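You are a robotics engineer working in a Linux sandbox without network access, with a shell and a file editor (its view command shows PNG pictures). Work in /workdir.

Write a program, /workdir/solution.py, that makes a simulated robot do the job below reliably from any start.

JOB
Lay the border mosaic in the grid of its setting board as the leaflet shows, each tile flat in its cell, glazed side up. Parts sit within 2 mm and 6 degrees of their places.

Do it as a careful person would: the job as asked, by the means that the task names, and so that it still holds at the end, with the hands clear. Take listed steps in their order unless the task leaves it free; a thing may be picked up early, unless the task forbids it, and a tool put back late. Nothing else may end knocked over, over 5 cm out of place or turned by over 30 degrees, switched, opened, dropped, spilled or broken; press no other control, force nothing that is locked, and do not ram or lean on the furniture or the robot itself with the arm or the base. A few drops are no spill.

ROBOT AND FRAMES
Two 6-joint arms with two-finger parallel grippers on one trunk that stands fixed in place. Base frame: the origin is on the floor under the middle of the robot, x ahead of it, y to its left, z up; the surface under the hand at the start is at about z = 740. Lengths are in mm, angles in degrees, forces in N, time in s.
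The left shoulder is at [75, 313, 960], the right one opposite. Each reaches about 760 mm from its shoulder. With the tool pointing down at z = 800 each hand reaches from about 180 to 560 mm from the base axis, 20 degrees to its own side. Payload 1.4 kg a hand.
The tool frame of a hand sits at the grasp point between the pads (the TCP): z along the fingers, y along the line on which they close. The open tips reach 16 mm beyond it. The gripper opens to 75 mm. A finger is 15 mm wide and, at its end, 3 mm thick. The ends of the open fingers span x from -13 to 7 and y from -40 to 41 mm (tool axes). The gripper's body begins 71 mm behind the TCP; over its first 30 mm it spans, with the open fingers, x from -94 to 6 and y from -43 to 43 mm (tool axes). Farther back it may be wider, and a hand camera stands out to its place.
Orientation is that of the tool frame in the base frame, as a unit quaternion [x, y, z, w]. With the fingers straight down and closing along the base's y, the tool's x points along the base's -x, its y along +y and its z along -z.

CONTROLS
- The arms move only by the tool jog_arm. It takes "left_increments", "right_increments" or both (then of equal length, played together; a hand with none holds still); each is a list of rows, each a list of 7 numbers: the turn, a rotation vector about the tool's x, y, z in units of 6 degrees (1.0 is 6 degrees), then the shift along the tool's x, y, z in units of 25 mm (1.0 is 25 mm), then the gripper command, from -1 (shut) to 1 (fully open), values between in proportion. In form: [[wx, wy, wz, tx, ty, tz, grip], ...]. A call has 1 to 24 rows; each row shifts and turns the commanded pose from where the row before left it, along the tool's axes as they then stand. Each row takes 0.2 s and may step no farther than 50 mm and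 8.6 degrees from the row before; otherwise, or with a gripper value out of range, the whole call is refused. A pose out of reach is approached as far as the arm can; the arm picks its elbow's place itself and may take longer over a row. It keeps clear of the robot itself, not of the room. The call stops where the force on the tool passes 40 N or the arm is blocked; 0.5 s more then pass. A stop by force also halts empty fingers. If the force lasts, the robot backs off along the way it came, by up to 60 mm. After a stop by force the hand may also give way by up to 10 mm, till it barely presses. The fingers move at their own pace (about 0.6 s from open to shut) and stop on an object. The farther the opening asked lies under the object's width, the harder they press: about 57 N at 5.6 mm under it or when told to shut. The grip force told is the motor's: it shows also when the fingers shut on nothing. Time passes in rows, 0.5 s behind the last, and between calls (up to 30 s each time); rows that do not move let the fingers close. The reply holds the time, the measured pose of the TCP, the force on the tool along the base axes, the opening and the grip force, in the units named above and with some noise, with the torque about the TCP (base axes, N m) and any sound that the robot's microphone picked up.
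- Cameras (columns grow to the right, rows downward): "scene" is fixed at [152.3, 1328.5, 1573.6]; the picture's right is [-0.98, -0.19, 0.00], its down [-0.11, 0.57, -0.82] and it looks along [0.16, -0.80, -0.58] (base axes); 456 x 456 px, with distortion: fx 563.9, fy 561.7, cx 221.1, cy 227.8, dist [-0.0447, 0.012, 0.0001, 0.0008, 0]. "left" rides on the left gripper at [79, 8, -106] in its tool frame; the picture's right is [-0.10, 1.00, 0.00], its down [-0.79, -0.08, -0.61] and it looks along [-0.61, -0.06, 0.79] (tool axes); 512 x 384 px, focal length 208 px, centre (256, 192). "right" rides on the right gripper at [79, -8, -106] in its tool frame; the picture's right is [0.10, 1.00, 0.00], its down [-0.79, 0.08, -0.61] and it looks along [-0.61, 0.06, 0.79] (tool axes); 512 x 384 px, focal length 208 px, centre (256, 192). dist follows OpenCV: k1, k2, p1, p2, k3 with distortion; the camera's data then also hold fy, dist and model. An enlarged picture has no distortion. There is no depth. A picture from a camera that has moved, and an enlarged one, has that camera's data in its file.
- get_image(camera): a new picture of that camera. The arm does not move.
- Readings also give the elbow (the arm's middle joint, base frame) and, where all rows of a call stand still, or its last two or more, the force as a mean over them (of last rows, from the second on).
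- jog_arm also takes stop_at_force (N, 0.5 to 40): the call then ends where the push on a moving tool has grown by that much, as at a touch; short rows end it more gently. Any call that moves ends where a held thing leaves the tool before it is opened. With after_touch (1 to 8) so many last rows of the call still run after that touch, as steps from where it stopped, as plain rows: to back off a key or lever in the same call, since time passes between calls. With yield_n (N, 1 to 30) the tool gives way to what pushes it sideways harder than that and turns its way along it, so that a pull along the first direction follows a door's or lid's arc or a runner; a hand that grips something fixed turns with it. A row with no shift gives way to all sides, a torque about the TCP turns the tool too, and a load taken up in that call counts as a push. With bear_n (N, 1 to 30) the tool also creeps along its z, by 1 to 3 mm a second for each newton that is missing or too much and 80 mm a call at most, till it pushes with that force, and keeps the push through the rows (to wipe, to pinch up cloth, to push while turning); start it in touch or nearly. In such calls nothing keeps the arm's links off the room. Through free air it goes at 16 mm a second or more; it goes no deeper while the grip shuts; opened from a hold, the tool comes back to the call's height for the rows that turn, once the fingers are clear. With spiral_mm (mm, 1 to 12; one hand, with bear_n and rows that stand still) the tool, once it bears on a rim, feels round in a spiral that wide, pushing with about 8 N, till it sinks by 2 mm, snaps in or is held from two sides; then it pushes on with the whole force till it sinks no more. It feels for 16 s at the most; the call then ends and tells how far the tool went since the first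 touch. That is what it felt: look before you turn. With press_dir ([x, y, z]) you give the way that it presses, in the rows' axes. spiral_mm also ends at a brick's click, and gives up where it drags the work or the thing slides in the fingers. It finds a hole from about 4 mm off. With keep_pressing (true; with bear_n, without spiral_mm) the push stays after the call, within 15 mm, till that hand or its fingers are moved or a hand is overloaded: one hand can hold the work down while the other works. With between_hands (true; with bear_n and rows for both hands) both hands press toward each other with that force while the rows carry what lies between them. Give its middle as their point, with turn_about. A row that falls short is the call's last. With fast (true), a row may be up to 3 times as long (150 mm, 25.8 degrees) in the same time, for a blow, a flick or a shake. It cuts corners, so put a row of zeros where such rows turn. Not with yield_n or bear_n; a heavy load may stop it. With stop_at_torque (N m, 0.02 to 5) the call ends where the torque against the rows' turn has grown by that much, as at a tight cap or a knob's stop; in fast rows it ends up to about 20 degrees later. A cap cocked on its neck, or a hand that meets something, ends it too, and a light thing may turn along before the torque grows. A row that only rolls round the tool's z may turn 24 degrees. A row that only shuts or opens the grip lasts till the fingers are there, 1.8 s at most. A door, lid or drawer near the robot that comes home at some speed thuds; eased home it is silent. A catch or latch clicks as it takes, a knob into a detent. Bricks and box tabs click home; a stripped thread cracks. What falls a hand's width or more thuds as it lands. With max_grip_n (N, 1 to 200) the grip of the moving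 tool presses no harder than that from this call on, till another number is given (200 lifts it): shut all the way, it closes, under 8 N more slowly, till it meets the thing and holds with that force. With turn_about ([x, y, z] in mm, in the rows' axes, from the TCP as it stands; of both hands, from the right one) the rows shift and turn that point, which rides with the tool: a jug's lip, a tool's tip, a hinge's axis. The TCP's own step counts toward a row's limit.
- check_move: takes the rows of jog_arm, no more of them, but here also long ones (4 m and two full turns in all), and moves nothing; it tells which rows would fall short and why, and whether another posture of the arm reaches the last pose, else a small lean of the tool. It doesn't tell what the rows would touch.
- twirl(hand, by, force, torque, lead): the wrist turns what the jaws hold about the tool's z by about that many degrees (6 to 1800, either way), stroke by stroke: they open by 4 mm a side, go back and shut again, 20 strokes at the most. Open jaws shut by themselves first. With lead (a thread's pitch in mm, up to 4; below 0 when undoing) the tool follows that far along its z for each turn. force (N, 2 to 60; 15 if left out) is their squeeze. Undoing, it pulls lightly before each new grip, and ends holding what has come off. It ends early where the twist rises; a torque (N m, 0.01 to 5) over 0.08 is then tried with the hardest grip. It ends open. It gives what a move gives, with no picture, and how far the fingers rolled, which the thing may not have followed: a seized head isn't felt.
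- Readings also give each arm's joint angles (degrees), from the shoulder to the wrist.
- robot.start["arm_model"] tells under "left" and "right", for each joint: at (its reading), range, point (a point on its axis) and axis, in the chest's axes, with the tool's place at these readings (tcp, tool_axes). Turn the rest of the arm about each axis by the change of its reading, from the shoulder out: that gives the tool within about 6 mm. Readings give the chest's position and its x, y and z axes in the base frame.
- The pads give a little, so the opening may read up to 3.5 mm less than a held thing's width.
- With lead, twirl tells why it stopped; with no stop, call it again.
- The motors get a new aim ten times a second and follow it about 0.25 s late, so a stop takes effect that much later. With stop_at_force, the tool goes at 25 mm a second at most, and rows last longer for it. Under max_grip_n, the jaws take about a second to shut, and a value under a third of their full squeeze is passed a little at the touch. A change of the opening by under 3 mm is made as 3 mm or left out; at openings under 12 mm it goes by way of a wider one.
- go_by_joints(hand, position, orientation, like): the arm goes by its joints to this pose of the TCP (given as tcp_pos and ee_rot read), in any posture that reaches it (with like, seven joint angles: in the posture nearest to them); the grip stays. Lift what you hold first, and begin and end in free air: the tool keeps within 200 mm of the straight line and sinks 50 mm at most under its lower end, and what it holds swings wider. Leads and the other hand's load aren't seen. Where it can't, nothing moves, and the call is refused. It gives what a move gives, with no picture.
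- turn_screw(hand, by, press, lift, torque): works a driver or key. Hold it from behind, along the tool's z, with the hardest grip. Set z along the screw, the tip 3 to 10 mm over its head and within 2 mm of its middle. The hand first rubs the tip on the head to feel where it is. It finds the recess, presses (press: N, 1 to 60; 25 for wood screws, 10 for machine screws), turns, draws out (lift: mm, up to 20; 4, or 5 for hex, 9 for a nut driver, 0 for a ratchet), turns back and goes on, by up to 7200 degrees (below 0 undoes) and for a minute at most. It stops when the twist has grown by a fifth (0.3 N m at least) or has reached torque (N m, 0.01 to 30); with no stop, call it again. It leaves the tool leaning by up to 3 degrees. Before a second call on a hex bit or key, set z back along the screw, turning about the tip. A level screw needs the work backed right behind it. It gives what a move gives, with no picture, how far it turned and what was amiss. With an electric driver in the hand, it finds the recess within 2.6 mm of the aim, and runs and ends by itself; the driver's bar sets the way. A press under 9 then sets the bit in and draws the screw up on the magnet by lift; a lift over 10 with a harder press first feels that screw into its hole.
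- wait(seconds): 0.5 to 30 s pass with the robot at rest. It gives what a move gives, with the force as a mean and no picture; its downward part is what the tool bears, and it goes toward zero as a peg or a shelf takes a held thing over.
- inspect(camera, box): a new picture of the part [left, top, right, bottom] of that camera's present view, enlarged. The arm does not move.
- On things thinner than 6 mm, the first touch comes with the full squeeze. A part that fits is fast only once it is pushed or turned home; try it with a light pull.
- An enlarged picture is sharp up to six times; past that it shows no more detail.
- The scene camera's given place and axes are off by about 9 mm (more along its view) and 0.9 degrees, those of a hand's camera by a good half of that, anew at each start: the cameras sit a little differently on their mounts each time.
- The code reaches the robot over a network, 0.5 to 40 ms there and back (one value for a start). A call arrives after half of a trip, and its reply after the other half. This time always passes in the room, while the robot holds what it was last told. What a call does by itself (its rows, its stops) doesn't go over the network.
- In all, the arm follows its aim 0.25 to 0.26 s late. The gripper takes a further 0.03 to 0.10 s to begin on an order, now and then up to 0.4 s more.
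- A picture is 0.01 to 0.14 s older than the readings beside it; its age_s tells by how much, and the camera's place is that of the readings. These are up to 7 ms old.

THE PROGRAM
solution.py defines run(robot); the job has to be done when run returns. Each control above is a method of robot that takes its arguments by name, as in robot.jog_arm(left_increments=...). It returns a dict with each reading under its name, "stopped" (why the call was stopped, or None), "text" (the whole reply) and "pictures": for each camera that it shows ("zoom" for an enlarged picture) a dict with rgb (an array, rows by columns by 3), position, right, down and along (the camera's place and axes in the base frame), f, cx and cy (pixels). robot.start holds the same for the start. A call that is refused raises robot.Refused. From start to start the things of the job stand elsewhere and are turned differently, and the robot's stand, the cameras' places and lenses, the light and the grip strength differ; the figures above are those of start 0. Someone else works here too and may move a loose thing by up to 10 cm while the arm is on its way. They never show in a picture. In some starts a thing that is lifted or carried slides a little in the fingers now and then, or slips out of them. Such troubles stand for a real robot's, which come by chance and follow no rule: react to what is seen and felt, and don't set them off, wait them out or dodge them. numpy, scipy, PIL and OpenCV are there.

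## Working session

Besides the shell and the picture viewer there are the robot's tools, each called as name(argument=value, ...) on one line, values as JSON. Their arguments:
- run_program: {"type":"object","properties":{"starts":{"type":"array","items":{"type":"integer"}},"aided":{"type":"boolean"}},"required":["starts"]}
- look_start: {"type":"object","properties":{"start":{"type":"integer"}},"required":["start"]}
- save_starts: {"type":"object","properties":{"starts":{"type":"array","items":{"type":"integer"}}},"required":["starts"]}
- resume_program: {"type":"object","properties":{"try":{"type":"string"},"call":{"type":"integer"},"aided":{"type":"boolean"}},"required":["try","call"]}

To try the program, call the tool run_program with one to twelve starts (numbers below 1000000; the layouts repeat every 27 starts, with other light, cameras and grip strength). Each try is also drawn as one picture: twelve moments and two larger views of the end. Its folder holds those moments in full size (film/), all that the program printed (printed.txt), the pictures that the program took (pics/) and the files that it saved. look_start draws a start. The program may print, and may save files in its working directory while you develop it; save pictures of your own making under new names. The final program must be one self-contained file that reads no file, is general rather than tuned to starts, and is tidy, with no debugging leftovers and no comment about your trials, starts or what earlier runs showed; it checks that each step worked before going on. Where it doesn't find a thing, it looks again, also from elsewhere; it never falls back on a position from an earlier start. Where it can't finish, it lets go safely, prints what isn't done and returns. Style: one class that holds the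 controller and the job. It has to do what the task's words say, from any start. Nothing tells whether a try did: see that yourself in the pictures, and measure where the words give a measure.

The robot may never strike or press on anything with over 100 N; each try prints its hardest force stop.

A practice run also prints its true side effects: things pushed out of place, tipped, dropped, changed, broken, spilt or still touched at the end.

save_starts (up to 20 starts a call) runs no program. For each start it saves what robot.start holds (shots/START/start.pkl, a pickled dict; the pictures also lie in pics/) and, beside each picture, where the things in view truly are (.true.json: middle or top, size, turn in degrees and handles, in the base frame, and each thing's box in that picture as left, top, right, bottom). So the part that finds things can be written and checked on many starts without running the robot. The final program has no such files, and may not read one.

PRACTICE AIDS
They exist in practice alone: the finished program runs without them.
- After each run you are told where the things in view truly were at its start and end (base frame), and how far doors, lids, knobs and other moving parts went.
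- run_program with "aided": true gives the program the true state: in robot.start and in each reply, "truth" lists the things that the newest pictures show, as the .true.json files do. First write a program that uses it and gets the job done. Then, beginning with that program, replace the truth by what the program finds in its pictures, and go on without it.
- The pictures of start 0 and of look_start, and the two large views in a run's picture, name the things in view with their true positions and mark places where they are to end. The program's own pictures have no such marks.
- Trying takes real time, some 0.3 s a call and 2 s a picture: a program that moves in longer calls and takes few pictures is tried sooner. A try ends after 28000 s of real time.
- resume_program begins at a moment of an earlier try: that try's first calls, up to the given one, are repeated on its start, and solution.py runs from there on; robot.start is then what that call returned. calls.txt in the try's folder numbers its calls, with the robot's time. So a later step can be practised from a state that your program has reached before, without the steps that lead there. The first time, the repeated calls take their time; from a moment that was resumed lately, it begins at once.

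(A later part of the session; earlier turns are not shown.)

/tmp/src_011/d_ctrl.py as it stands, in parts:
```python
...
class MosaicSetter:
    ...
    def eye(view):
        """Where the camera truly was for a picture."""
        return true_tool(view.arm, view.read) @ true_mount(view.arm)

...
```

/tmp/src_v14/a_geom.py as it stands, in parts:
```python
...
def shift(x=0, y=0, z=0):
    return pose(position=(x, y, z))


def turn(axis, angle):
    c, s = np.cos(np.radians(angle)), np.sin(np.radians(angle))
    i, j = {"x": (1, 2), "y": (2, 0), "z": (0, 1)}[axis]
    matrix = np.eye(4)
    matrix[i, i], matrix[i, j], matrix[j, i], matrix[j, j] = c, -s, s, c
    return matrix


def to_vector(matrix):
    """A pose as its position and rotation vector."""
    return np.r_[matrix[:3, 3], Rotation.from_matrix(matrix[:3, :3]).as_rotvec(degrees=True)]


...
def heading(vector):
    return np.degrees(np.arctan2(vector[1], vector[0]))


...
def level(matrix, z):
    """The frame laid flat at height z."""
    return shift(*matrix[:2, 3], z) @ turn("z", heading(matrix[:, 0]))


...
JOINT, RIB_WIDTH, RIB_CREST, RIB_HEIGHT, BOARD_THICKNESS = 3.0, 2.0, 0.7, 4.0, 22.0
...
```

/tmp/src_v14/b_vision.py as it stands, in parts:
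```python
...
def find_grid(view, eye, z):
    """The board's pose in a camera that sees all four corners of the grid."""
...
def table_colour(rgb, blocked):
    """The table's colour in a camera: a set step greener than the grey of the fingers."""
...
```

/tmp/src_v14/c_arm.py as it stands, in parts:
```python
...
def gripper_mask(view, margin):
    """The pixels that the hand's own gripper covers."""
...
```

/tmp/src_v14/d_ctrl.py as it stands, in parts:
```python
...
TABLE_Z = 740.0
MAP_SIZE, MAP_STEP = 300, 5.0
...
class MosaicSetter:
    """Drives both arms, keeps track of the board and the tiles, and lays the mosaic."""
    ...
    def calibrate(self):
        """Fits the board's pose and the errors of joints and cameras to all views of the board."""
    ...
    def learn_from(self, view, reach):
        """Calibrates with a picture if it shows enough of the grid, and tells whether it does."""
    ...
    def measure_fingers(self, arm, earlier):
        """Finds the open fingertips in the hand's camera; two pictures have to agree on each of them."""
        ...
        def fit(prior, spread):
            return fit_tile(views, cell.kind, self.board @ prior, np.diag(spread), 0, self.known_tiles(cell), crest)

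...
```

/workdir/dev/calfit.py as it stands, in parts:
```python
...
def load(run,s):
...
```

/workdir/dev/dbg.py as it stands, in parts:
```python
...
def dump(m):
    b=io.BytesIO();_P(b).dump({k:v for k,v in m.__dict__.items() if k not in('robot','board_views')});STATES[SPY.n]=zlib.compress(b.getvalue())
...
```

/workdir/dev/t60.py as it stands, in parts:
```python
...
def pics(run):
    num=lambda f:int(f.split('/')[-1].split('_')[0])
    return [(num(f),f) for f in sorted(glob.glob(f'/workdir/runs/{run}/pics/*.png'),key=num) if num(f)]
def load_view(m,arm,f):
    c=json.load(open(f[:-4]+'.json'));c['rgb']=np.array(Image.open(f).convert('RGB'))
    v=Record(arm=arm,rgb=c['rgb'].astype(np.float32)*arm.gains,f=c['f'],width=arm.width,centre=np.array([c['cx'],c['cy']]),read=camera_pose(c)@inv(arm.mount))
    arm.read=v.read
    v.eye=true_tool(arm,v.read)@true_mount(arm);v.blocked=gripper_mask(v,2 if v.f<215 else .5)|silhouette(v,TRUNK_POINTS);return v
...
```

View /workdir/pics/z1.png

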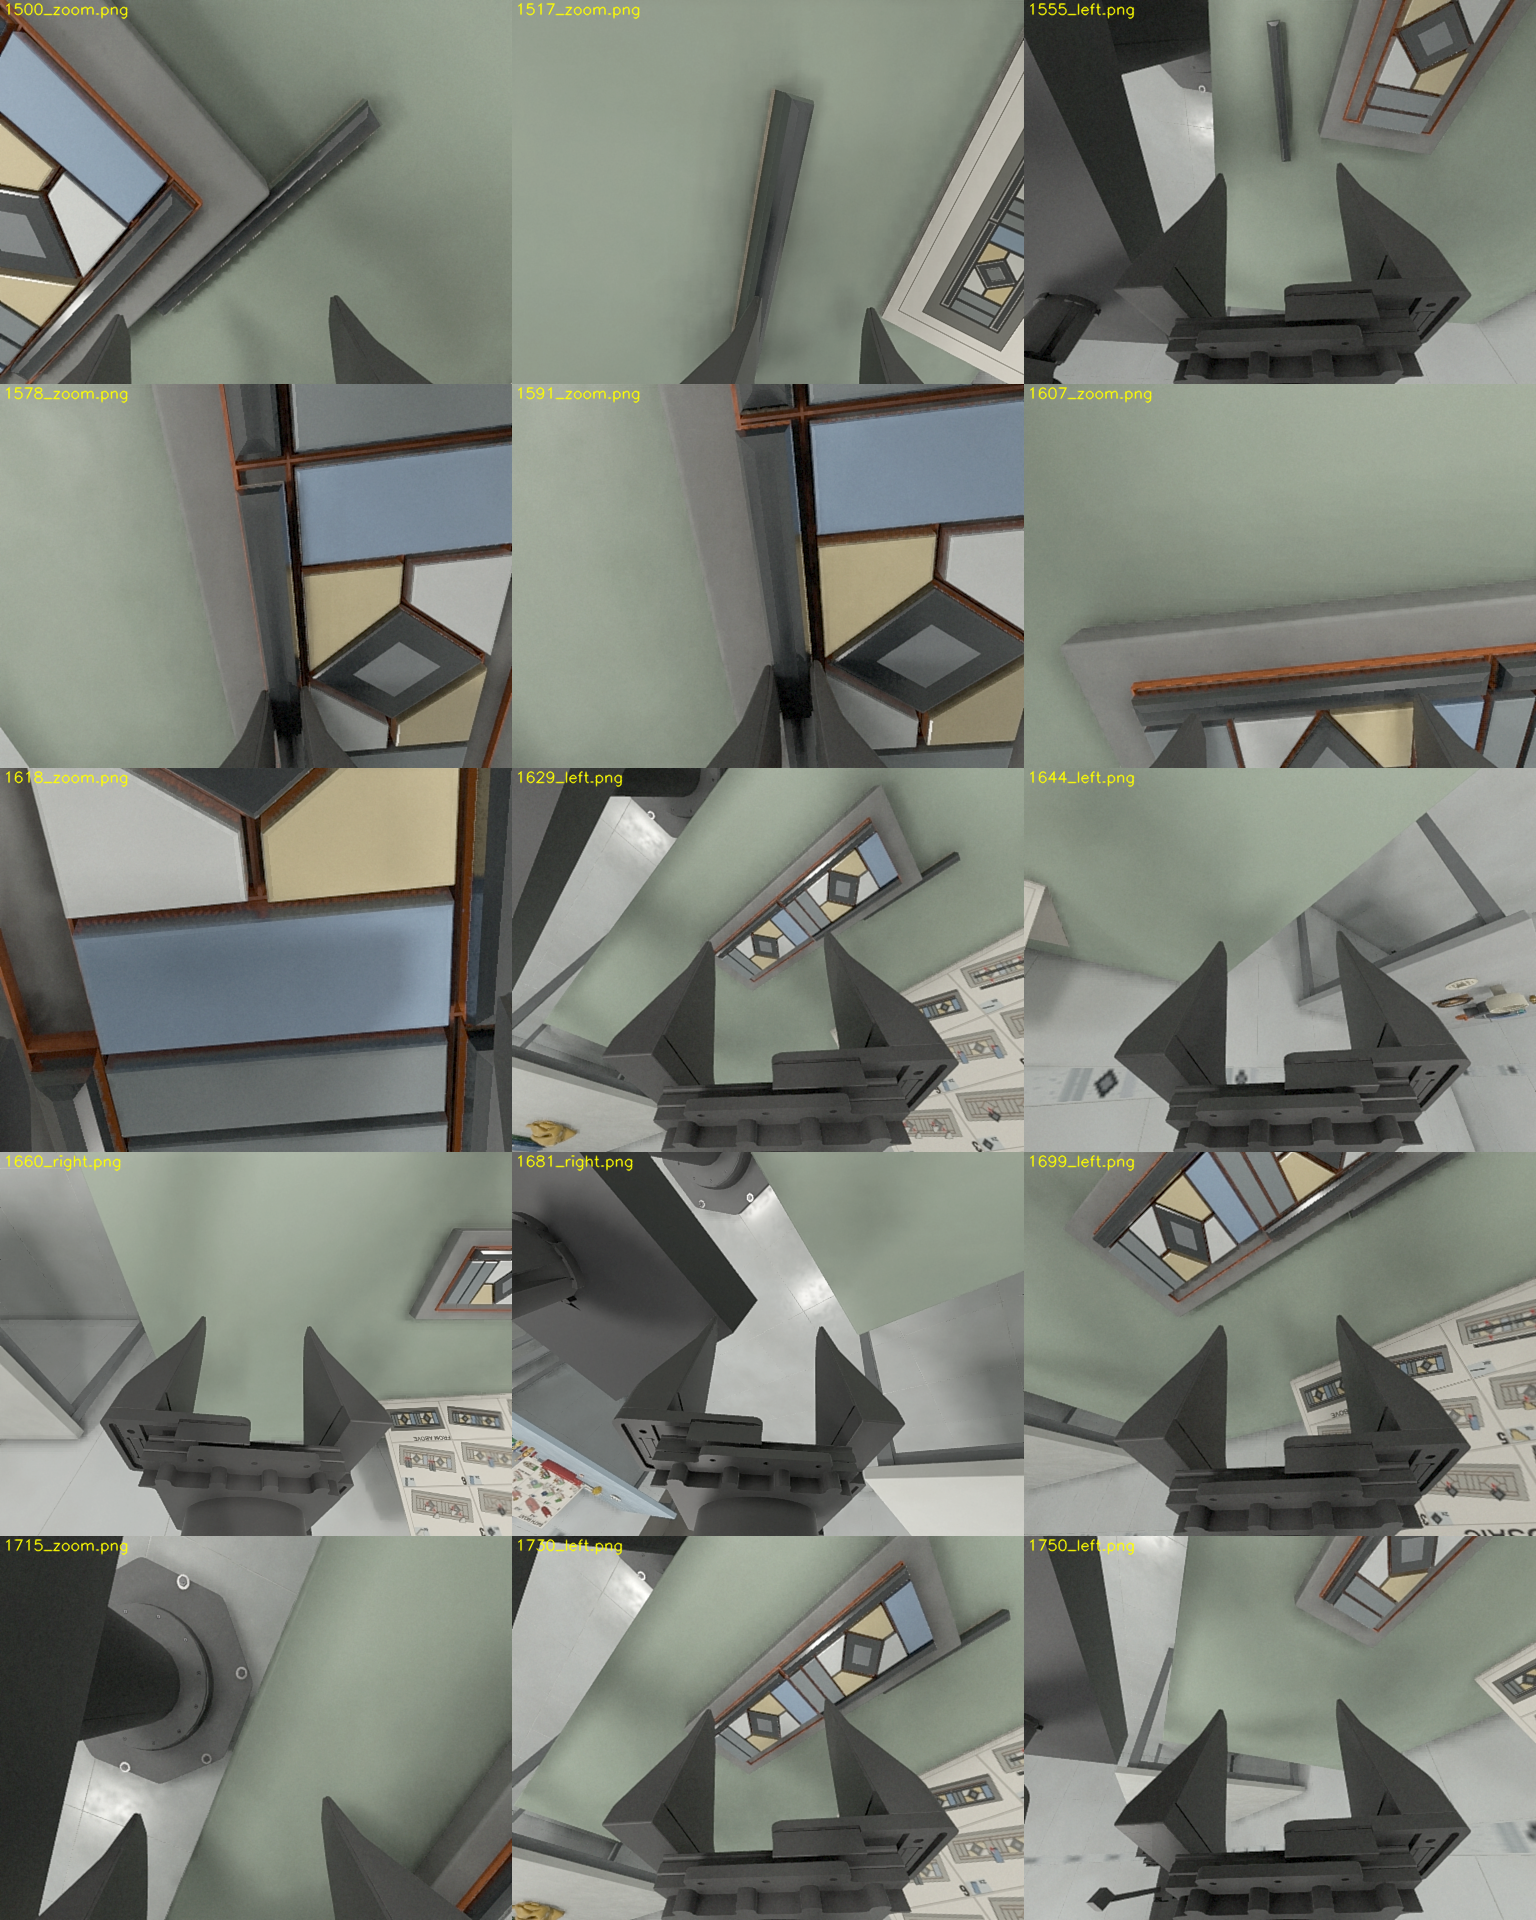

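View /workdir/pics/z2.png

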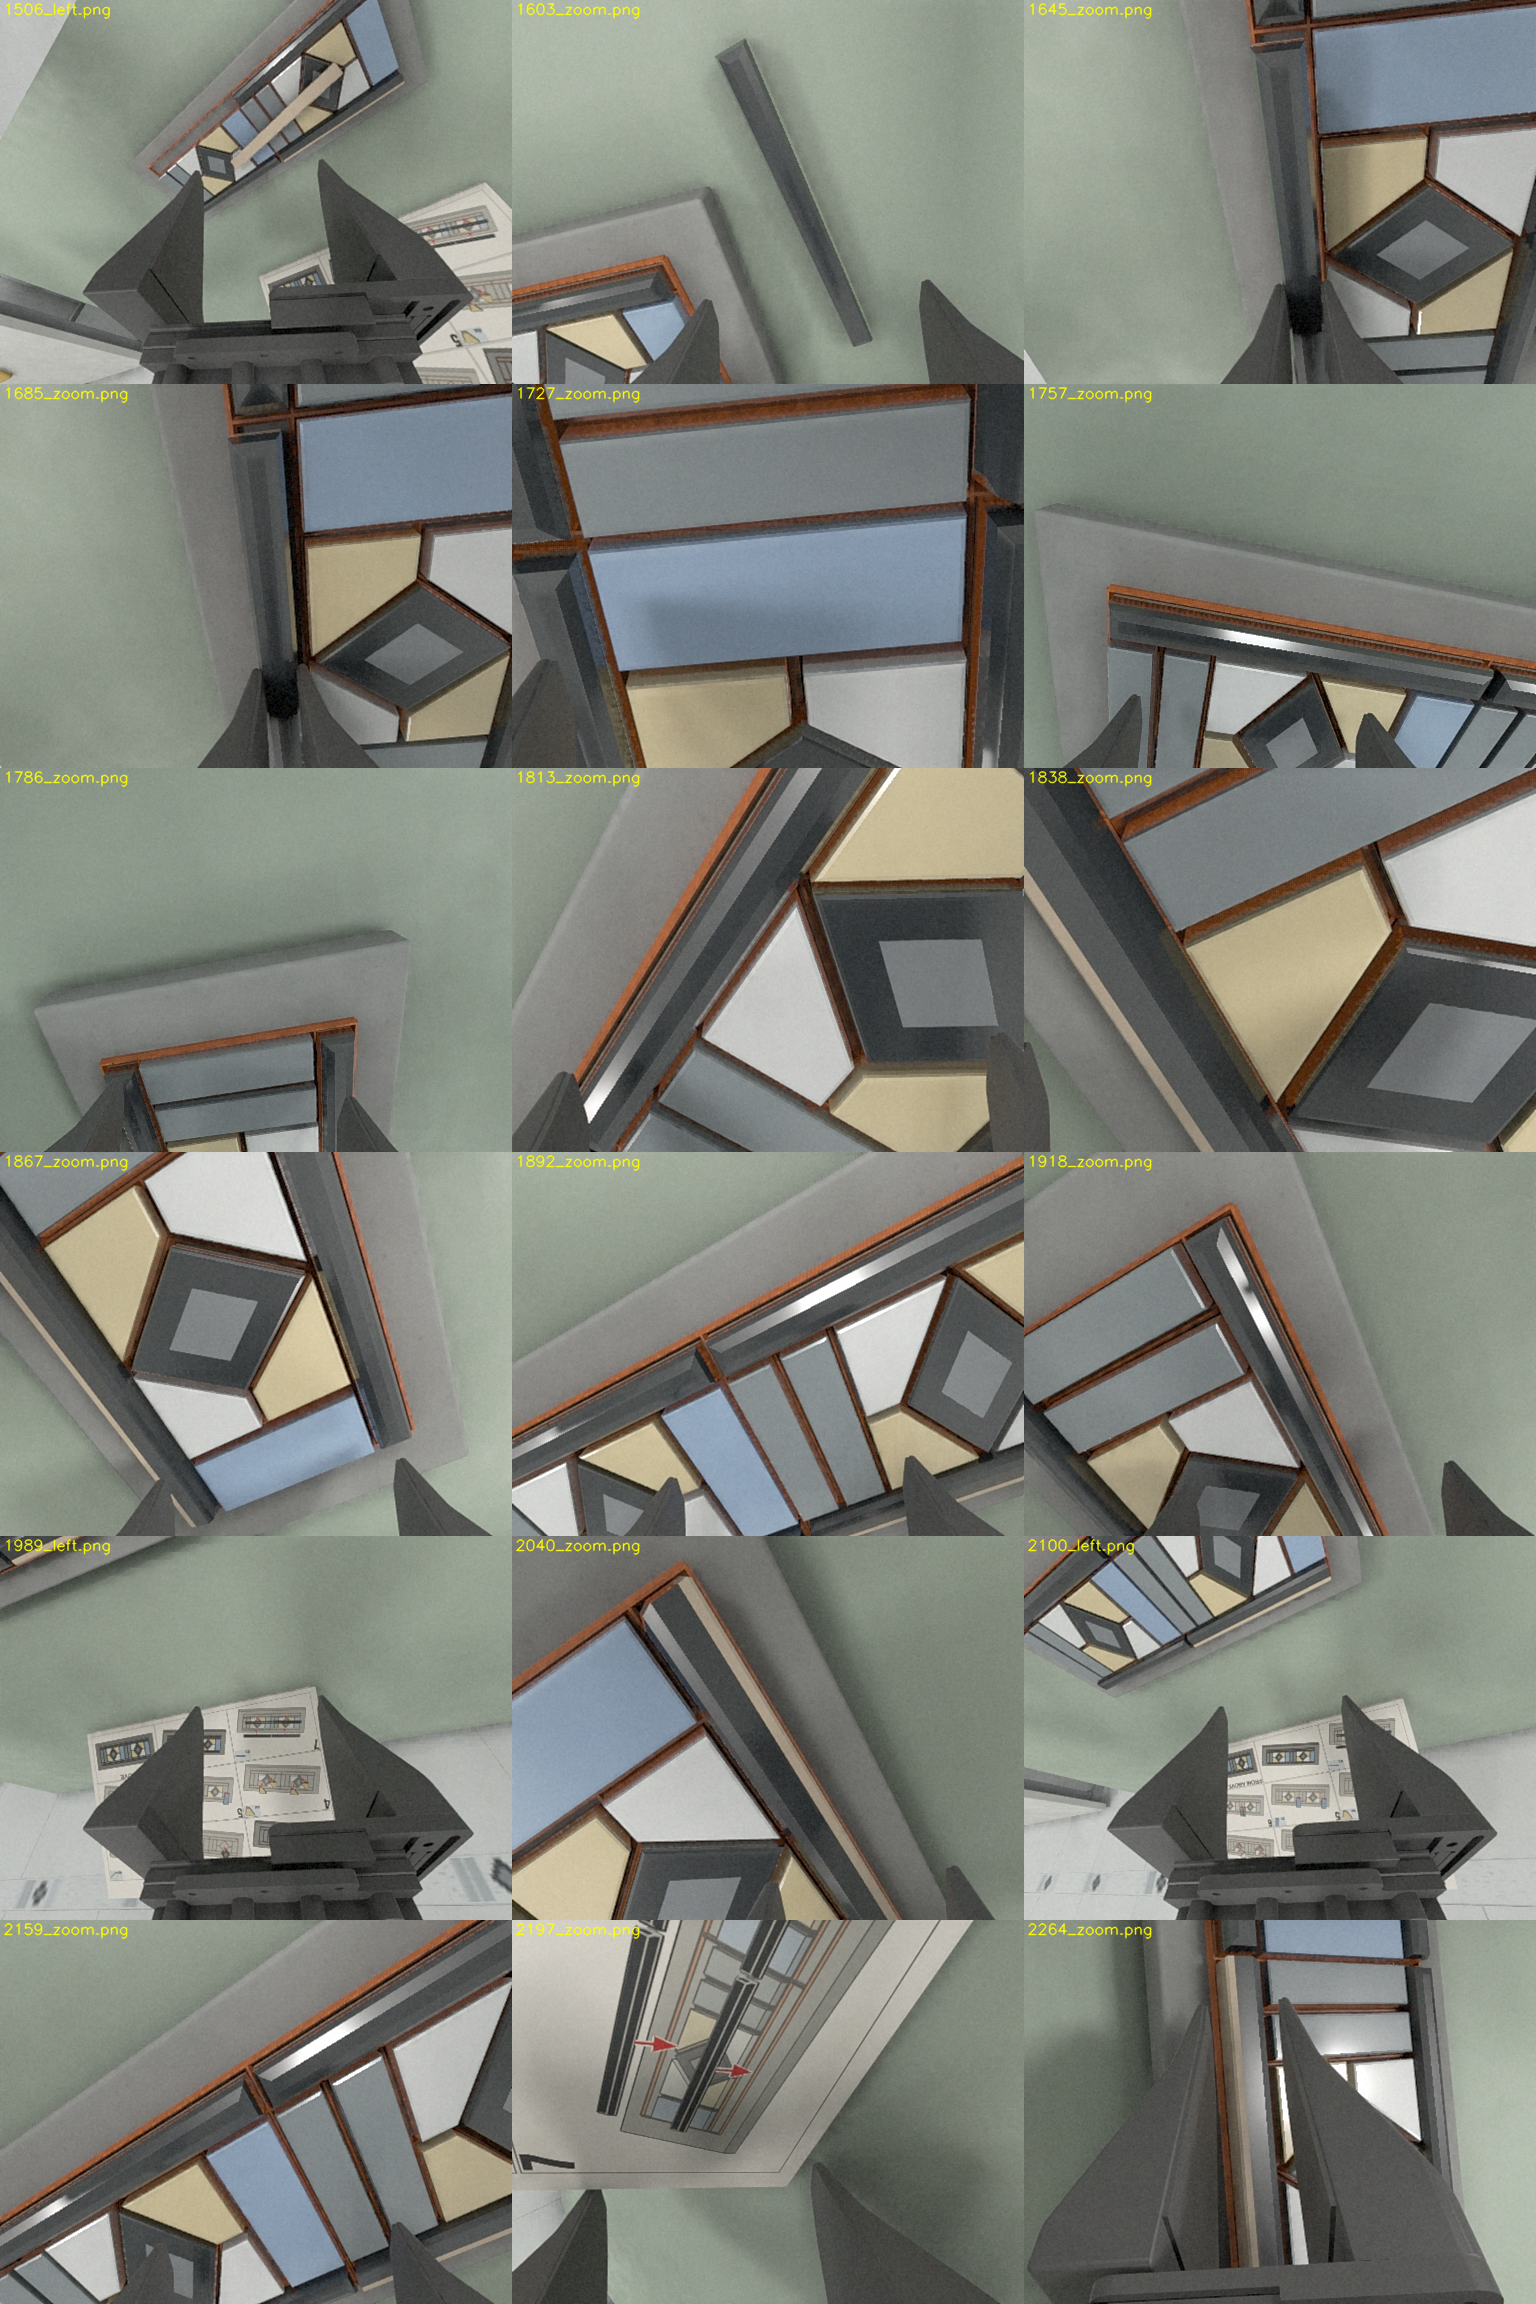

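save_starts(starts=[25,156])

```text
shots/25: start.pkl, pics/000_scene.true.json, pics/000_right.true.json, pics/000_left.true.json
shots/156: start.pkl, pics/000_scene.true.json, pics/000_right.true.json, pics/000_left.true.json
```

```bash
cd /workdir && sed -n '/^def table_colour/,$p' src/b_vision.py; cat /tmp/i.py
```

```text
def table_colour(rgb, blocked):
    """The table's colour in a camera: a set step greener than the grey of the fingers."""
    colours = log_colours(rgb, 1.5)
    guess = np.median(colours[blocked > 0], axis=0) + [0.09, 0.10, 0]
    for _ in range(3):
        alike = (norm(colours[..., :2] - guess[:2], axis=2) < 0.04) & (blocked == 0)
        guess = np.median(colours[alike], axis=0) if alike.sum() > 2000 else guess
    return guess


def local_level(view, brightness, ground):
    """The brightness of the ground round each pixel."""
    usual = np.median(brightness[ground]) if ground.any() else 0
    lit = np.dstack([ground * (brightness - usual), ground]).astype(np.float32)
    small = cv2.resize(lit, None, fx=0.125, fy=0.125, interpolation=cv2.INTER_AREA)
    light, weight = cv2.resize(cv2.GaussianBlur(small, (0, 0), view.f / 80), ground.shape[::-1]).transpose(2, 0, 1)
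    return usual + light / (weight + 0.01)


def classify(view, board, faces):
    """A mask for each kind of surface; on the board, the light is gauged by the faces that are known to be there."""
    colours = log_colours(view.rgb, 0.7 * np.sqrt(view.f / 208)) - view.arm.table_colour.astype(np.float32)
    misfits = {name: (colours[..., 0] - a) ** 2 + (colours[..., 1] - b) ** 2 for name, (a, b, _, _) in SURFACES.items()}
    brightness, shown = colours[..., 2], view.blocked == 0
    on_table = local_level(view, brightness, (misfits["table"] < 0.04 ** 2) & shown & ~board)
    lighting = brightness - sum(GAUGES[name] * face for name, face in faces.items())
    ground = shown & np.any([face & (misfits[name] < 0.05 ** 2) for name, face in faces.items()], axis=0)
    if ground.any():
        ground &= abs(lighting - np.median(lighting[ground])) < 0.15
    for _ in range(3 if ground.any() else 1):
        light = brightness - np.where(board & ground.any(), local_level(view, lighting, ground), on_table)
        nearest = np.argmin([misfits[name] + ((light - np.clip(light, *surface[2:])) / 3) ** 2
                             for name, surface in SURFACES.items()], axis=0)
        masks = {name: (nearest == i) & shown for i, name in enumerate(SURFACES)}
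        ground = np.any([face & masks[name] for name, face in faces.items()], axis=0)
    return masks


def silhouette(view, points):
    """The pixels that the hull of some points covers."""
    mask = np.zeros(view.rgb.shape[:2], np.uint8)
    local = apply(inv(view.eye), points)
    if (local[:, 2] > 10).sum() > 2:
        cv2.fillConvexPoly(mask, cv2.convexHull(np.int32(project(view, local[local[:, 2] > 10]))), 1)
    return mask > 0


def cover(view, kind, tile, margin):
    """The pixels that a tile with a margin covers."""
    return silhouette(view, apply(tile, prism(inset(kind.outline, -margin), 0, kind.height)))


def colour_share(view, masks, kind, tile):
    """How much of what a picture shows of a tile's upper face has the colour that it should have."""
    top = kind.rings[-1] if kind.stripe is None else kind.rings.reshape(-1, 3)
    face = silhouette(view, apply(tile, top)) & (view.blocked == 0)
    return masks[kind.colour][face].mean() if face.any() else 1


def stripe_merit(view, masks, kind, tile):
    """How far the unglazed stripe that a tile on its side has to show speaks for or against it."""
    if kind.stripe is None:
        return 0
    pixels = project(view, apply(inv(view.eye) @ tile, kind.stripe))
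    return 0.2 * sample(masks["yellow"].astype(float), pixels).mean() - 0.12


def from_above(view, image, origin, size, step):
    """An image as seen from straight above, on a raster that starts at the frame origin."""
    lens = np.array([[view.f, 0, view.centre[0] - 0.5], [0, view.f, view.centre[1] - 0.5], [0, 0, 1]])
    warp = lens @ (inv(view.eye) @ origin)[:3, [0, 1, 3]] * [step, step, 1]
    flat = cv2.warpPerspective(image.astype(np.float32), warp, size, flags=cv2.INTER_LINEAR | cv2.WARP_INVERSE_MAP)
    return flat * (warp[2, 0] * np.arange(size[0]) + warp[2, 1] * np.arange(size[1])[:, None] + warp[2, 2] > 0)


def match_tile(view, evidence, colour, kind, near, reach):
    """The flat pose within reach of the point near in which a tile best fits the evidence.

    That is 1 where a pixel shows a thing, -1 where it shows the ground, and 0 where it tells nothing.
    """
    step = 1.5
    half = int((kind.radius + 18) / step)
    middle = half + int(reach / step)
    origin, size = shift(*near) @ shift(-middle * step, -middle * step, kind.height), (2 * middle + 1,) * 2
    evidence, colour = (from_above(view, image, origin, size, step) for image in (evidence, colour))
    eye = view.eye[:3, 3] - near

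    def stamp(points):
        image = np.zeros((2 * half + 1,) * 2, np.uint8)
        hull = cv2.convexHull(np.int32((points / step + half) * 16))
        return cv2.fillConvexPoly(image, hull, 1, shift=4).astype(np.float32)

    best = Record(score=-2)
    for angle in np.arange(0, 360 / len(kind.turns), 150 / kind.radius):
        body = apply(turn("z", angle), kind.rings[1:] if kind.stripe is None else kind.rings).reshape(-1, 3)
        whole = stamp((eye + (body - eye) * (kind.height - eye[2]) / (body[:, 2:] - eye[2]))[:, :2])
        top = inset(kind.outline, 1.5 + (kind is PENCIL)) @ turn("z", -angle)[:2, :2]
        face = stamp(top) if kind.stripe is None else cv2.erode(whole, np.ones((3, 3)))
        ring = cv2.dilate(whole, np.ones((7, 7))) - whole
        scores = cv2.matchTemplate(evidence, face / face.sum() - ring / ring.sum(), cv2.TM_CCORR) / 2
        row, column = np.unravel_index(scores.argmax(), scores.shape)
        if scores.max() > best.score:
            place = apply(origin, [(column + half) * step, (row + half) * step, -kind.height])
            share = (colour[row:row + 2 * half + 1, column:column + 2 * half + 1] * face).sum() / face.sum()
            best = Record(kind=kind, score=scores.max(), pose=shift(*place) @ turn("z", angle), colour=share)
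    return best


def overlap(first, second):
    """The area that two tiles share, seen from above."""
    outlines = [apply(tile.pose, tile.kind.foot)[:, :2].astype(np.float32) for tile in (first, second)]
    return cv2.intersectConvexConvex(*outlines)[0]


def find_tiles(view, masks, ignored, z):
    """The tiles that lie flat on the table at height z and show nearly whole in a picture."""
    things = ~masks["table"] & (view.blocked == 0) & ~ignored
    evidence = things.astype(np.float32) - masks["table"]
    count, labels = cv2.connectedComponents(things.astype(np.uint8))
    found = []
    for label in np.flatnonzero(np.bincount(labels.ravel(), minlength=count)[1:] > 20) + 1:
        rows, columns = np.nonzero(labels == label)
        points = backproject(view, view.eye, np.c_[columns, rows] + 0.5, z + 8)
        middle = np.r_[points[:, :2].mean(0), z]
        distance, extent = norm(middle - view.eye[:3, 3]), norm(points - middle, axis=1).max()
        if distance > 1.9 * (view.eye[2, 3] - z) or not 15 < extent < 150:
            continue
        for kind in KINDS:
            if extent > 0.6 * kind.radius and masks[kind.colour][rows, columns].mean() > 0.1:
                tile = match_tile(view, evidence, masks[kind.colour], kind, middle, max(extent - kind.radius, 0) + 12)
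                shown = share_in_view(view, tile)
                tile.range = distance * (1 if shown == 1 else 2)
                if tile.score > 0.72 and tile.colour > 0.25 and shown > 0.7:
                    found.append(tile)
    kept = []
    for tile in sorted(found, key=lambda tile: -tile.score - 0.3 * tile.colour):
        if all(overlap(tile, other) < 100 for other in kept):
            kept.append(tile)
    return kept


def share_in_view(view, tile):
    """How much of the rim of a tile a picture shows."""
    rim = at_height(round_about(inset(tile.kind.outline, -4), 4), 6)
    pixels = project(view, apply(inv(view.eye) @ tile.pose, rim))
    return (in_picture(view, pixels, 1) & (sample(view.blocked, pixels) == 0)).mean()
__name__='x';exec(open('/workdir/dev/t60.py').read())
def calib(run,s,last):
    m=MosaicSetter(Record(start=pickle.load(open(f'/workdir/shots/{s}/start.pkl','rb'))));L=m.arms[0];fing=[];taken=0
    for n,f in pics(run):
        if n>last: break
        v=load_view(m,L,f)
        if m.board is None:
            z=TABLE_Z+BOARD_THICKNESS;fit=find_grid(v,v.eye,z) if n>6 else None
            if fit: m.layer=L;m.board=level(v.eye@fit.pose,z);m.board_views.append((v,fit.pose));m.calibrate()
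        elif 'zoom' in f:
            if taken>=8: break
            m.snap=lambda *a:v;m.measure_fingers(L,fing);del m.snap
        else:
            taken+=m.learn_from(v,10 if taken>1 else 30);L.table_colour=table_colour(v.rgb,gripper_mask(v,0))
    m.hands=m.arms[:]
    away = heading(m.board[:, 1] * np.sign(m.board[:2, 1] @ (m.board[:2, 3] - m.layer.base[:2])))
    m.map = shift(*m.board[:2, 3], m.table_z) @ turn("z", away) @ shift(*[-MAP_SIZE * MAP_STEP / 2] * 2)
    return m
m=calib('045_start21',21,60);L=m.layer;print(L.errors,to_vector(m.board))
pickle.dump((L.errors,m.board,L.table_colour,m.map),open('/tmp/s21.pkl','wb'))
for k in KINDS:
    ways=m.ways_to_lay(k)
    for c in m.cells:
        if c.kind is k:
            W=[w for w in ways if w.cell is c];p=(m.board@c.pose)[:2,3]
            print(k.name,p.round(),round(norm(p-L.base[:2])),len(W),sorted({(w.grasp.lean,round(heading(-w.tool[:,0]))) for w in W})[:9])
    for c in m.cells:
        if c.kind is k: c.tile=c.pose@shift(z=-.8);c.seated=True
```

```bash
cd /workdir; for r in 24 25 26 156; do stat -c '%y %n' runs/050_start$r/film.png; done; ./build.sh dev/full.py >/dev/null 2>&1; cat dev/e42.py | head -60; cat build.sh; python3 dev/pv.py 050_start156 1330 1505 18; sed -n '/^def fit_tile/,/^def fit_mosaic/p' src/b_vision.py; ls runs/050_start25/pics | grep png | awk -F_ '$1>1430 && $1<1800' | sort -n | tr '\n' ' '
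```

```text
1970-01-01 00:00:00.000000000 +0000 runs/050_start24/film.png
1970-01-01 00:00:00.000000000 +0000 runs/050_start25/film.png
1970-01-01 00:00:00.000000000 +0000 runs/050_start26/film.png
1970-01-01 00:00:00.000000000 +0000 runs/050_start156/film.png
KEYS={48: [-243.4, 1068.8, 2259.2], 75: [30.9, 800.0, 1570.4], 102: [202.7, 752.8, 1684.7], 129: [-0.2, 1230.6, 1592.2]}

def main(robot):
    s=min(KEYS,key=lambda k:norm(np.array(KEYS[k])-robot.start['pictures']['scene']['position']))
    m=MosaicSetter(robot);m.prepare()
    R={k.name:[c for c in m.cells if c.kind is k and m.layer_for(c).side=='right'] for k in KINDS}
    names={48:['lozenge','white corner','yellow corner'],75:['narrow bar','pencil'],102:['lozenge','white corner'],129:['lozenge','white corner']}[s]
    m.cells=[c for n in names for c in R[n]];print(s,len(m.cells))
    if s in (102,129):
        _lower=MosaicSetter.lower;once=[1]
        def lower(self,way,recheck):
            ok=_lower(self,way,recheck)
            if ok and way.cell.kind.name=='white corner' and once:
                once.pop();self.settle(self.layer,shift(0,-3.2,0)@true_tool(self.layer));log('FORCED')
                if s==102: way.cell.rubs=3
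            return ok
        MosaicSetter.lower=lower
    while not all(c.done for c in m.cells) and SPY.n<400:
        kind=next(c.kind for c in m.cells if not c.done)
        try: m.advance(kind)
        except (Trouble,robot.Refused) as e: pass
    for l in LINES:
        if any(k in l for k in('survey','TILE','DRAG','FERRY','TROUBLE','FOUND','LAID','RELEASE','FORCED','SEAT')): print(l[:115])
#!/bin/bash
cd /workdir; cat src/[a-y]_*.py dev/dbg.py "$@" > solution.py; python3 -m pyflakes solution.py 2>/dev/null; python3 -c "import solution"
def fit_tile(views, kind, prior, spread, reach, neighbours=(), floor=-np.inf):
    """A tile's pose; as a pencil looks the same all along, it is also slid within reach till its ends show best."""
    def edges_of(view, tile):
        return visible_edges(view, kind, tile, neighbours, floor)

    def support(slide):
        total, tile = -abs(slide) / reach - 1.5 * (abs(slide) > 1), fit.pose @ shift(slide)
        evidence = (edge_evidence(view, tile, edges_of(view, tile), np.zeros((1, 6))) for view in views)
        for jacobian, scale, places, strength in filter(None, evidence):
            match = (strength * np.exp(-0.5 * (places / (0.5 * scale[:, None])) ** 2)).max(1)
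            total += (match - 0.3) @ (abs(jacobian[:, 0]) > 0.2 * scale)
        return total

    fit = fit_edges(views, edges_of, prior, spread)
    slide = max(range(-reach, reach + 1), key=support) if kind.upright is PENCIL else 0
    if abs(slide) > 1:
        fit = fit_edges(views, edges_of, fit.pose @ shift(slide), spread)
    fit.slid = abs(slide) > 1
    return fit


def fit_mosaic(view, frame, tiles, others, floor):
1434_zoom.png 1442_zoom.png 1448_zoom.png 1449_zoom.png 1454_zoom.png 1455_zoom.png 1459_zoom.png 1460_zoom.png 1463_left.png 1466_zoom.png 1467_zoom.png 1481_left.png 1484_left.png 1487_zoom.png 1490_left.png 1493_zoom.png 1497_left.png 1500_zoom.png 1503_left.png 1506_zoom.png 1509_left.png 1513_right.png 1517_zoom.png 1518_zoom.png 1534_right.png 1540_zoom.png 1541_zoom.png 1555_left.png 1559_zoom.png 1560_zoom.png 1568_zoom.png 1569_zoom.png 1578_zoom.png 1581_zoom.png 1582_zoom.png 1590_zoom.png 1591_zoom.png 1596_zoom.png 1597_zoom.png 1602_zoom.png 1603_zoom.png 1607_zoom.png 1608_zoom.png 1613_zoom.png 1614_zoom.png 1617_zoom.png 1618_zoom.png 1621_zoom.png 1622_zoom.png 1625_zoom.png 1626_zoom.png 1629_left.png 1632_left.png 1635_left.png 1638_left.png 1641_left.png 1644_left.png 1647_left.png 1651_right.png 1654_right.png 1657_right.png 1660_right.png 1663_right.png 1667_left.png 1671_left.png 1675_left.png 1681_right.png 1687_right.png 1691_right.png 1696_left.png 1699_left.png 1702_zoom.png 1705_left.png 1708_left.png 1711_left.png 1715_zoom.png 1718_left.png 1721_zoom.png 1724_left.png 1727_zoom.png 1730_left.png 1735_zoom.png 1739_left.png 1742_left.png 1746_left.png 1750_left.png 1753_left.png 1756_left.png 1759_left.png 1762_left.png 1766_left.png 1769_left.png 1772_left.png 1777_right.png 1782_right.png 1785_right.png 1788_right.png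 1791_right.png 1794_right.png 1799_left.png 
```

View /workdir/pics/z.png

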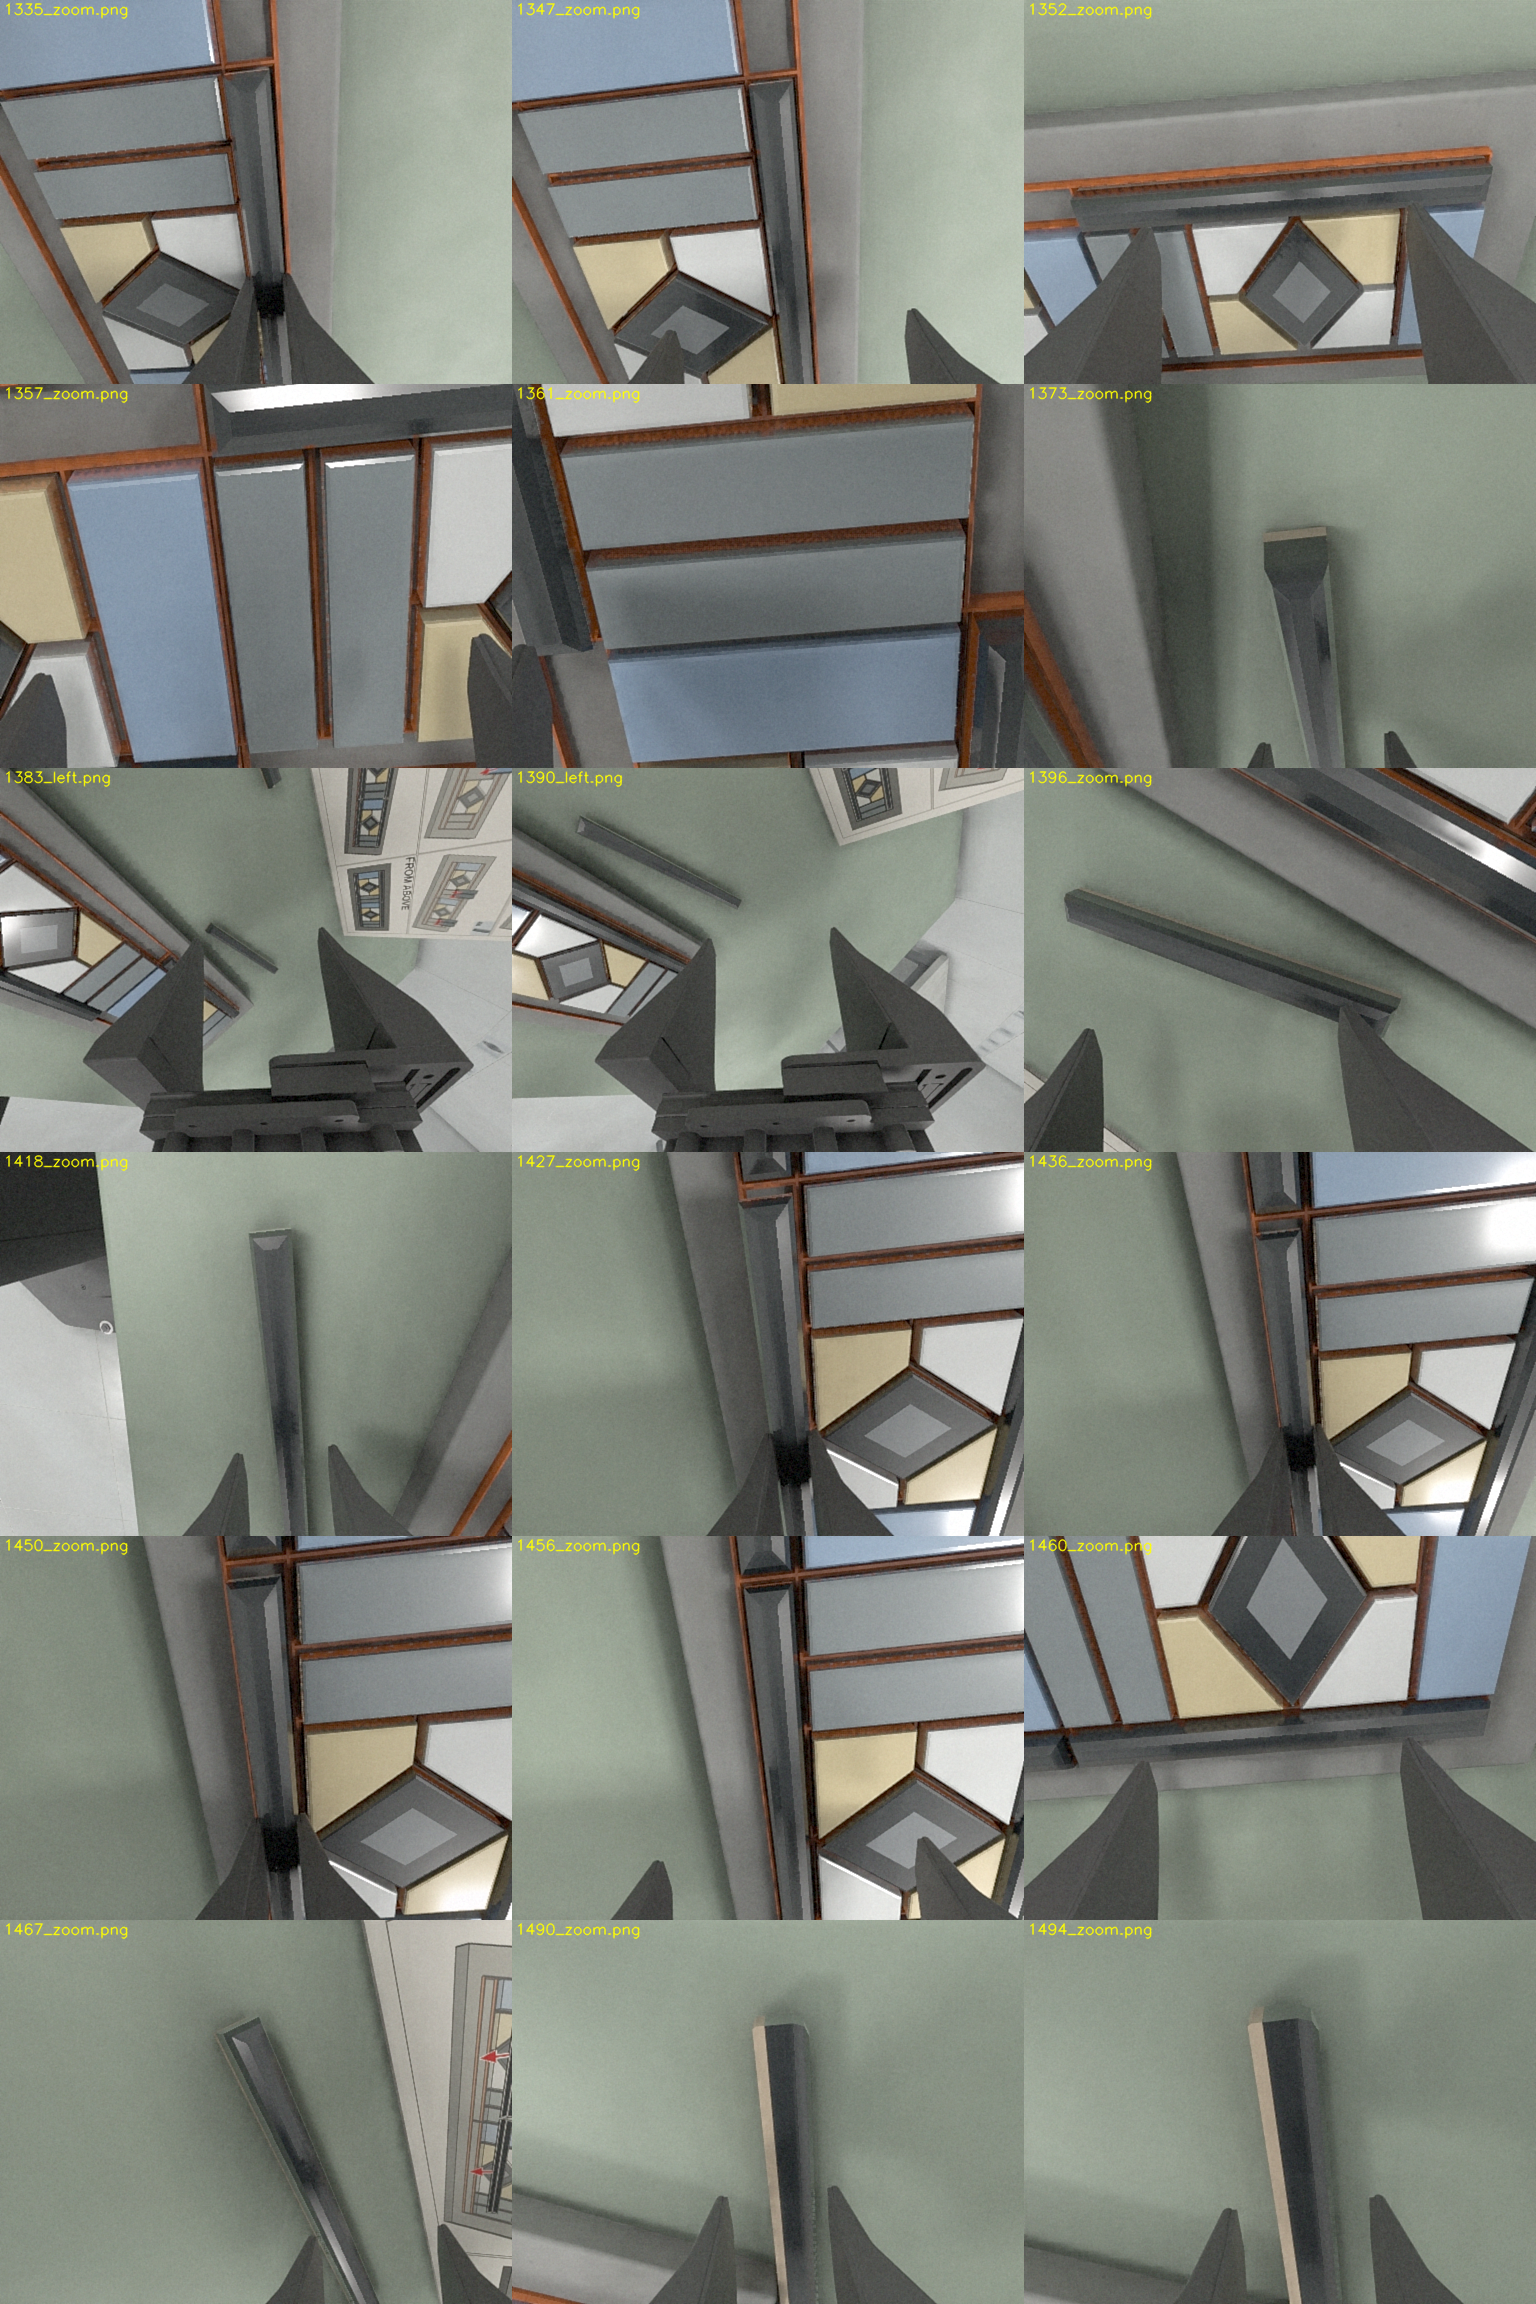

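```bash
cd /workdir && cat > /tmp/m.py <<'EOF'
__name__='x';exec(open('/workdir/dev/t60.py').read())
def calib(run,s,last):
    m=MosaicSetter(Record(start=pickle.load(open(f'/workdir/shots/{s}/start.pkl','rb'))));L=m.arms[0];fing=[];taken=0
    for n,f in pics(run):
        if n>last: break
        if 'right' in f: continue
        v=load_view(m,L,f)
        if m.board is None:
            z=TABLE_Z+BOARD_THICKNESS;fit=find_grid(v,v.eye,z) if n>6 else None
            if fit: m.layer=L;m.board=level(v.eye@fit.pose,z);m.board_views.append((v,fit.pose));m.calibrate()
        elif 'zoom' in f:
            if taken>=8: break
            m.snap=lambda *a:v;m.measure_fingers(L,fing);del m.snap
        else:
            taken+=m.learn_from(v,10 if taken>1 else 30);L.table_colour=table_colour(v.rgb,gripper_mask(v,0))
    away = heading(m.board[:, 1] * np.sign(m.board[:2, 1] @ (m.board[:2, 3] - m.layer.base[:2])))
    m.map = shift(*m.board[:2, 3], m.table_z) @ turn("z", away) @ shift(*[-MAP_SIZE * MAP_STEP / 2] * 2)
    return m
s=sys.argv[1]
m=calib('050_start'+s,s,60);L=m.layer;print(L.errors,to_vector(m.board))
pickle.dump((L.errors,m.board,L.table_colour,m.map),open(f'/tmp/s{s}.pkl','wb'))
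EOF
(python3 /tmp/m.py 25 & python3 /tmp/m.py 156; wait) 2>&1 | grep -v "^   " | tail; sed -n '/^def tipping_grasps/,$p;/^def gripper_points/,/^$/p;/^def finger_corners/,/^$/p;/^def hand_pose/,/^$/p;/^def tip_of/,/^$/p' src/c_arm.py; grep -n "def .*grasp" -A32 src/c_arm.py | head -70
```

```text
[ 0.01  0.65  0.53  2.    0.93  1.15 -3.18  1.56 11.62 -0.07  0.32  0.15 -0.04 -0.83] [447.56  51.03 763.63  -0.    -0.   -90.01]
[ 0.    0.96  0.66  1.24 -0.49  3.42  0.07 -1.11  5.77 -0.27 -0.13 -0.02 -0.01 -1.17] [400.42  96.24 763.27  -0.    -0.   -90.12]
def hand_pose(tip, yaw, lean=0):
    """The tool with the middle of its fingertips at tip, leaning the way its camera looks."""
    return shift(*tip) @ turn("z", yaw) @ turn("y", -lean) @ DOWN @ shift(z=-FINGER_REACH)

def tip_of(tool):
    return apply(tool, [0, 0, FINGER_REACH])

def finger_corners(opening, side):
    return np.array([[(x, side * (opening / 2 + y), z) for x, y in ((a, 0), (b, 0), (b, thick), (a, thick))]
                     for z, a, b, thick in FINGER])

def gripper_points(opening):
    """Points all over the fingers, the rest of the hand and the camera's line of sight."""
    heights = np.array([16, 13, 10, 7, 4, 0, -6, -14, -30, -55])
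    slices = np.array([np.interp(-heights, -FINGER[:, 0], column) for column in FINGER.T]).T
    fingers = [(x, side * (opening / 2 + y), z) for z, a, b, thick in slices
               for x, side, y in product(np.linspace(a, b, 5), (-1, 1), (0, thick))]
    return np.array([*fingers, *HAND, *np.linspace((66, 0, -86), (26, 0, -25), 4)])

def tipping_grasps(kind):
    """The grasps with which a tile that isn't upright can be set down tipped, each with that pose."""
    grasps = sorted(GRASPS[kind.name], key=lambda grasp: grasp.cost - 3 * grasp.height)
    poses = [kind.tipped @ turn("z", angle) for angle in kind.turns]
    return [(grasp, tipped) for grasp, tipped in product(grasps, poses)
            if apply(tipped @ grasp.pose, grasp.loosened)[:, 2].min() > -3]


def outside(outline, frame, points):
    """How far points lie outside an outline that is given in a frame, seen from above."""
    sides = outward(outline)
    return (apply(inv(level(frame, 0)), points)[..., :2] @ sides.T - (sides * outline).sum(1)).max(-1)


def overhang(kind, tile):
    """How far a tile, whose pose is given in its cell's frame, is beyond its place at the worst side."""
    moved = apply(tile, kind.rings[0])[:, :2] - kind.outline
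    sides = outward(kind.outline)
    return max((moved * sides).sum(1).max(), (np.roll(moved, -1, 0) * sides).sum(1).max())

198:def make_grasps(kind):
199-    """The ways to hold a tile between two parallel sides, the best ones first."""
200-    grasps = []
201-    for i, normal in enumerate(outward(kind.outline)):
202-        near, far = (np.roll(kind.outline, -k, 0)[:2] for k in (i, i + 2))
203-        depths, along = kind.rings[..., :2] @ normal, normal[::-1] * [1, -1]
204-        width = np.ptp(depths)
205-        if min((abs(depths - end) < 0.1).sum() for end in (depths.min(), depths.max())) < 4 or width > 65:
206-            continue
207-        middle = np.median(np.r_[near, far] @ along) * along + (depths.max() - width / 2) * normal
208-        slides = (0, 20, -20, 40, -40) if kind.upright is PENCIL else (0,)
209-        if abs(middle @ along) > 1:
210-            slides = np.sign(middle @ along) * np.array([0, 3, 6])
211-        opening = min(width + 16, FULL_OPENING)
212-        hand = dict(width=width, opening=opening, opened=np.r_[gripper_points(opening), gripper_points(width + 4)],
213-                    loosened=np.r_[gripper_points(width + 6), gripper_points(width - 1)])
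214-        heights = (3.5, 6.5 if kind is kind.upright else kind.height - 5.5)
215-        for height, lean, slide in product(heights, (0, 10, -10, 20, -20, 30, -30, 40, -40), slides):
216-            if slide and height > 4 and kind.upright is not PENCIL:
217-                continue
218-            tool = hand_pose([*middle + slide * along, 0], heading(along), lean) @ shift(1.5 - lean / 10)
219-            tool = shift(z=height - apply(tool, finger_corners(width, 1)[0])[:, 2].min()) @ tool
220-            cost = height + abs(lean) / 5 + abs(slide) / 10
221-            grasps.append(Record(pose=tool, lean=lean, height=height, cost=cost, **hand))
222-    return sorted(grasps, key=lambda grasp: grasp.cost)
223-
224-
225-OPEN_HAND = gripper_points(FULL_OPENING)
226-GRASPS = {shape.name: make_grasps(shape) for kind in KINDS for shape in kind.shapes}
227-
228-
229:def tipping_grasps(kind):
230-    """The grasps with which a tile that isn't upright can be set down tipped, each with that pose."""
231-    grasps = sorted(GRASPS[kind.name], key=lambda grasp: grasp.cost - 3 * grasp.height)
232-    poses = [kind.tipped @ turn("z", angle) for angle in kind.turns]
233-    return [(grasp, tipped) for grasp, tipped in product(grasps, poses)
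234-            if apply(tipped @ grasp.pose, grasp.loosened)[:, 2].min() > -3]
235-
236-
237-def outside(outline, frame, points):
238-    """How far points lie outside an outline that is given in a frame, seen from above."""
239-    sides = outward(outline)
240-    return (apply(inv(level(frame, 0)), points)[..., :2] @ sides.T - (sides * outline).sum(1)).max(-1)
241-
242-
243-def overhang(kind, tile):
244-    """How far a tile, whose pose is given in its cell's frame, is beyond its place at the worst side."""
245-    moved = apply(tile, kind.rings[0])[:, :2] - kind.outline
246-    sides = outward(kind.outline)
247-    return max((moved * sides).sum(1).max(), (np.roll(moved, -1, 0) * sides).sum(1).max())
248-
```

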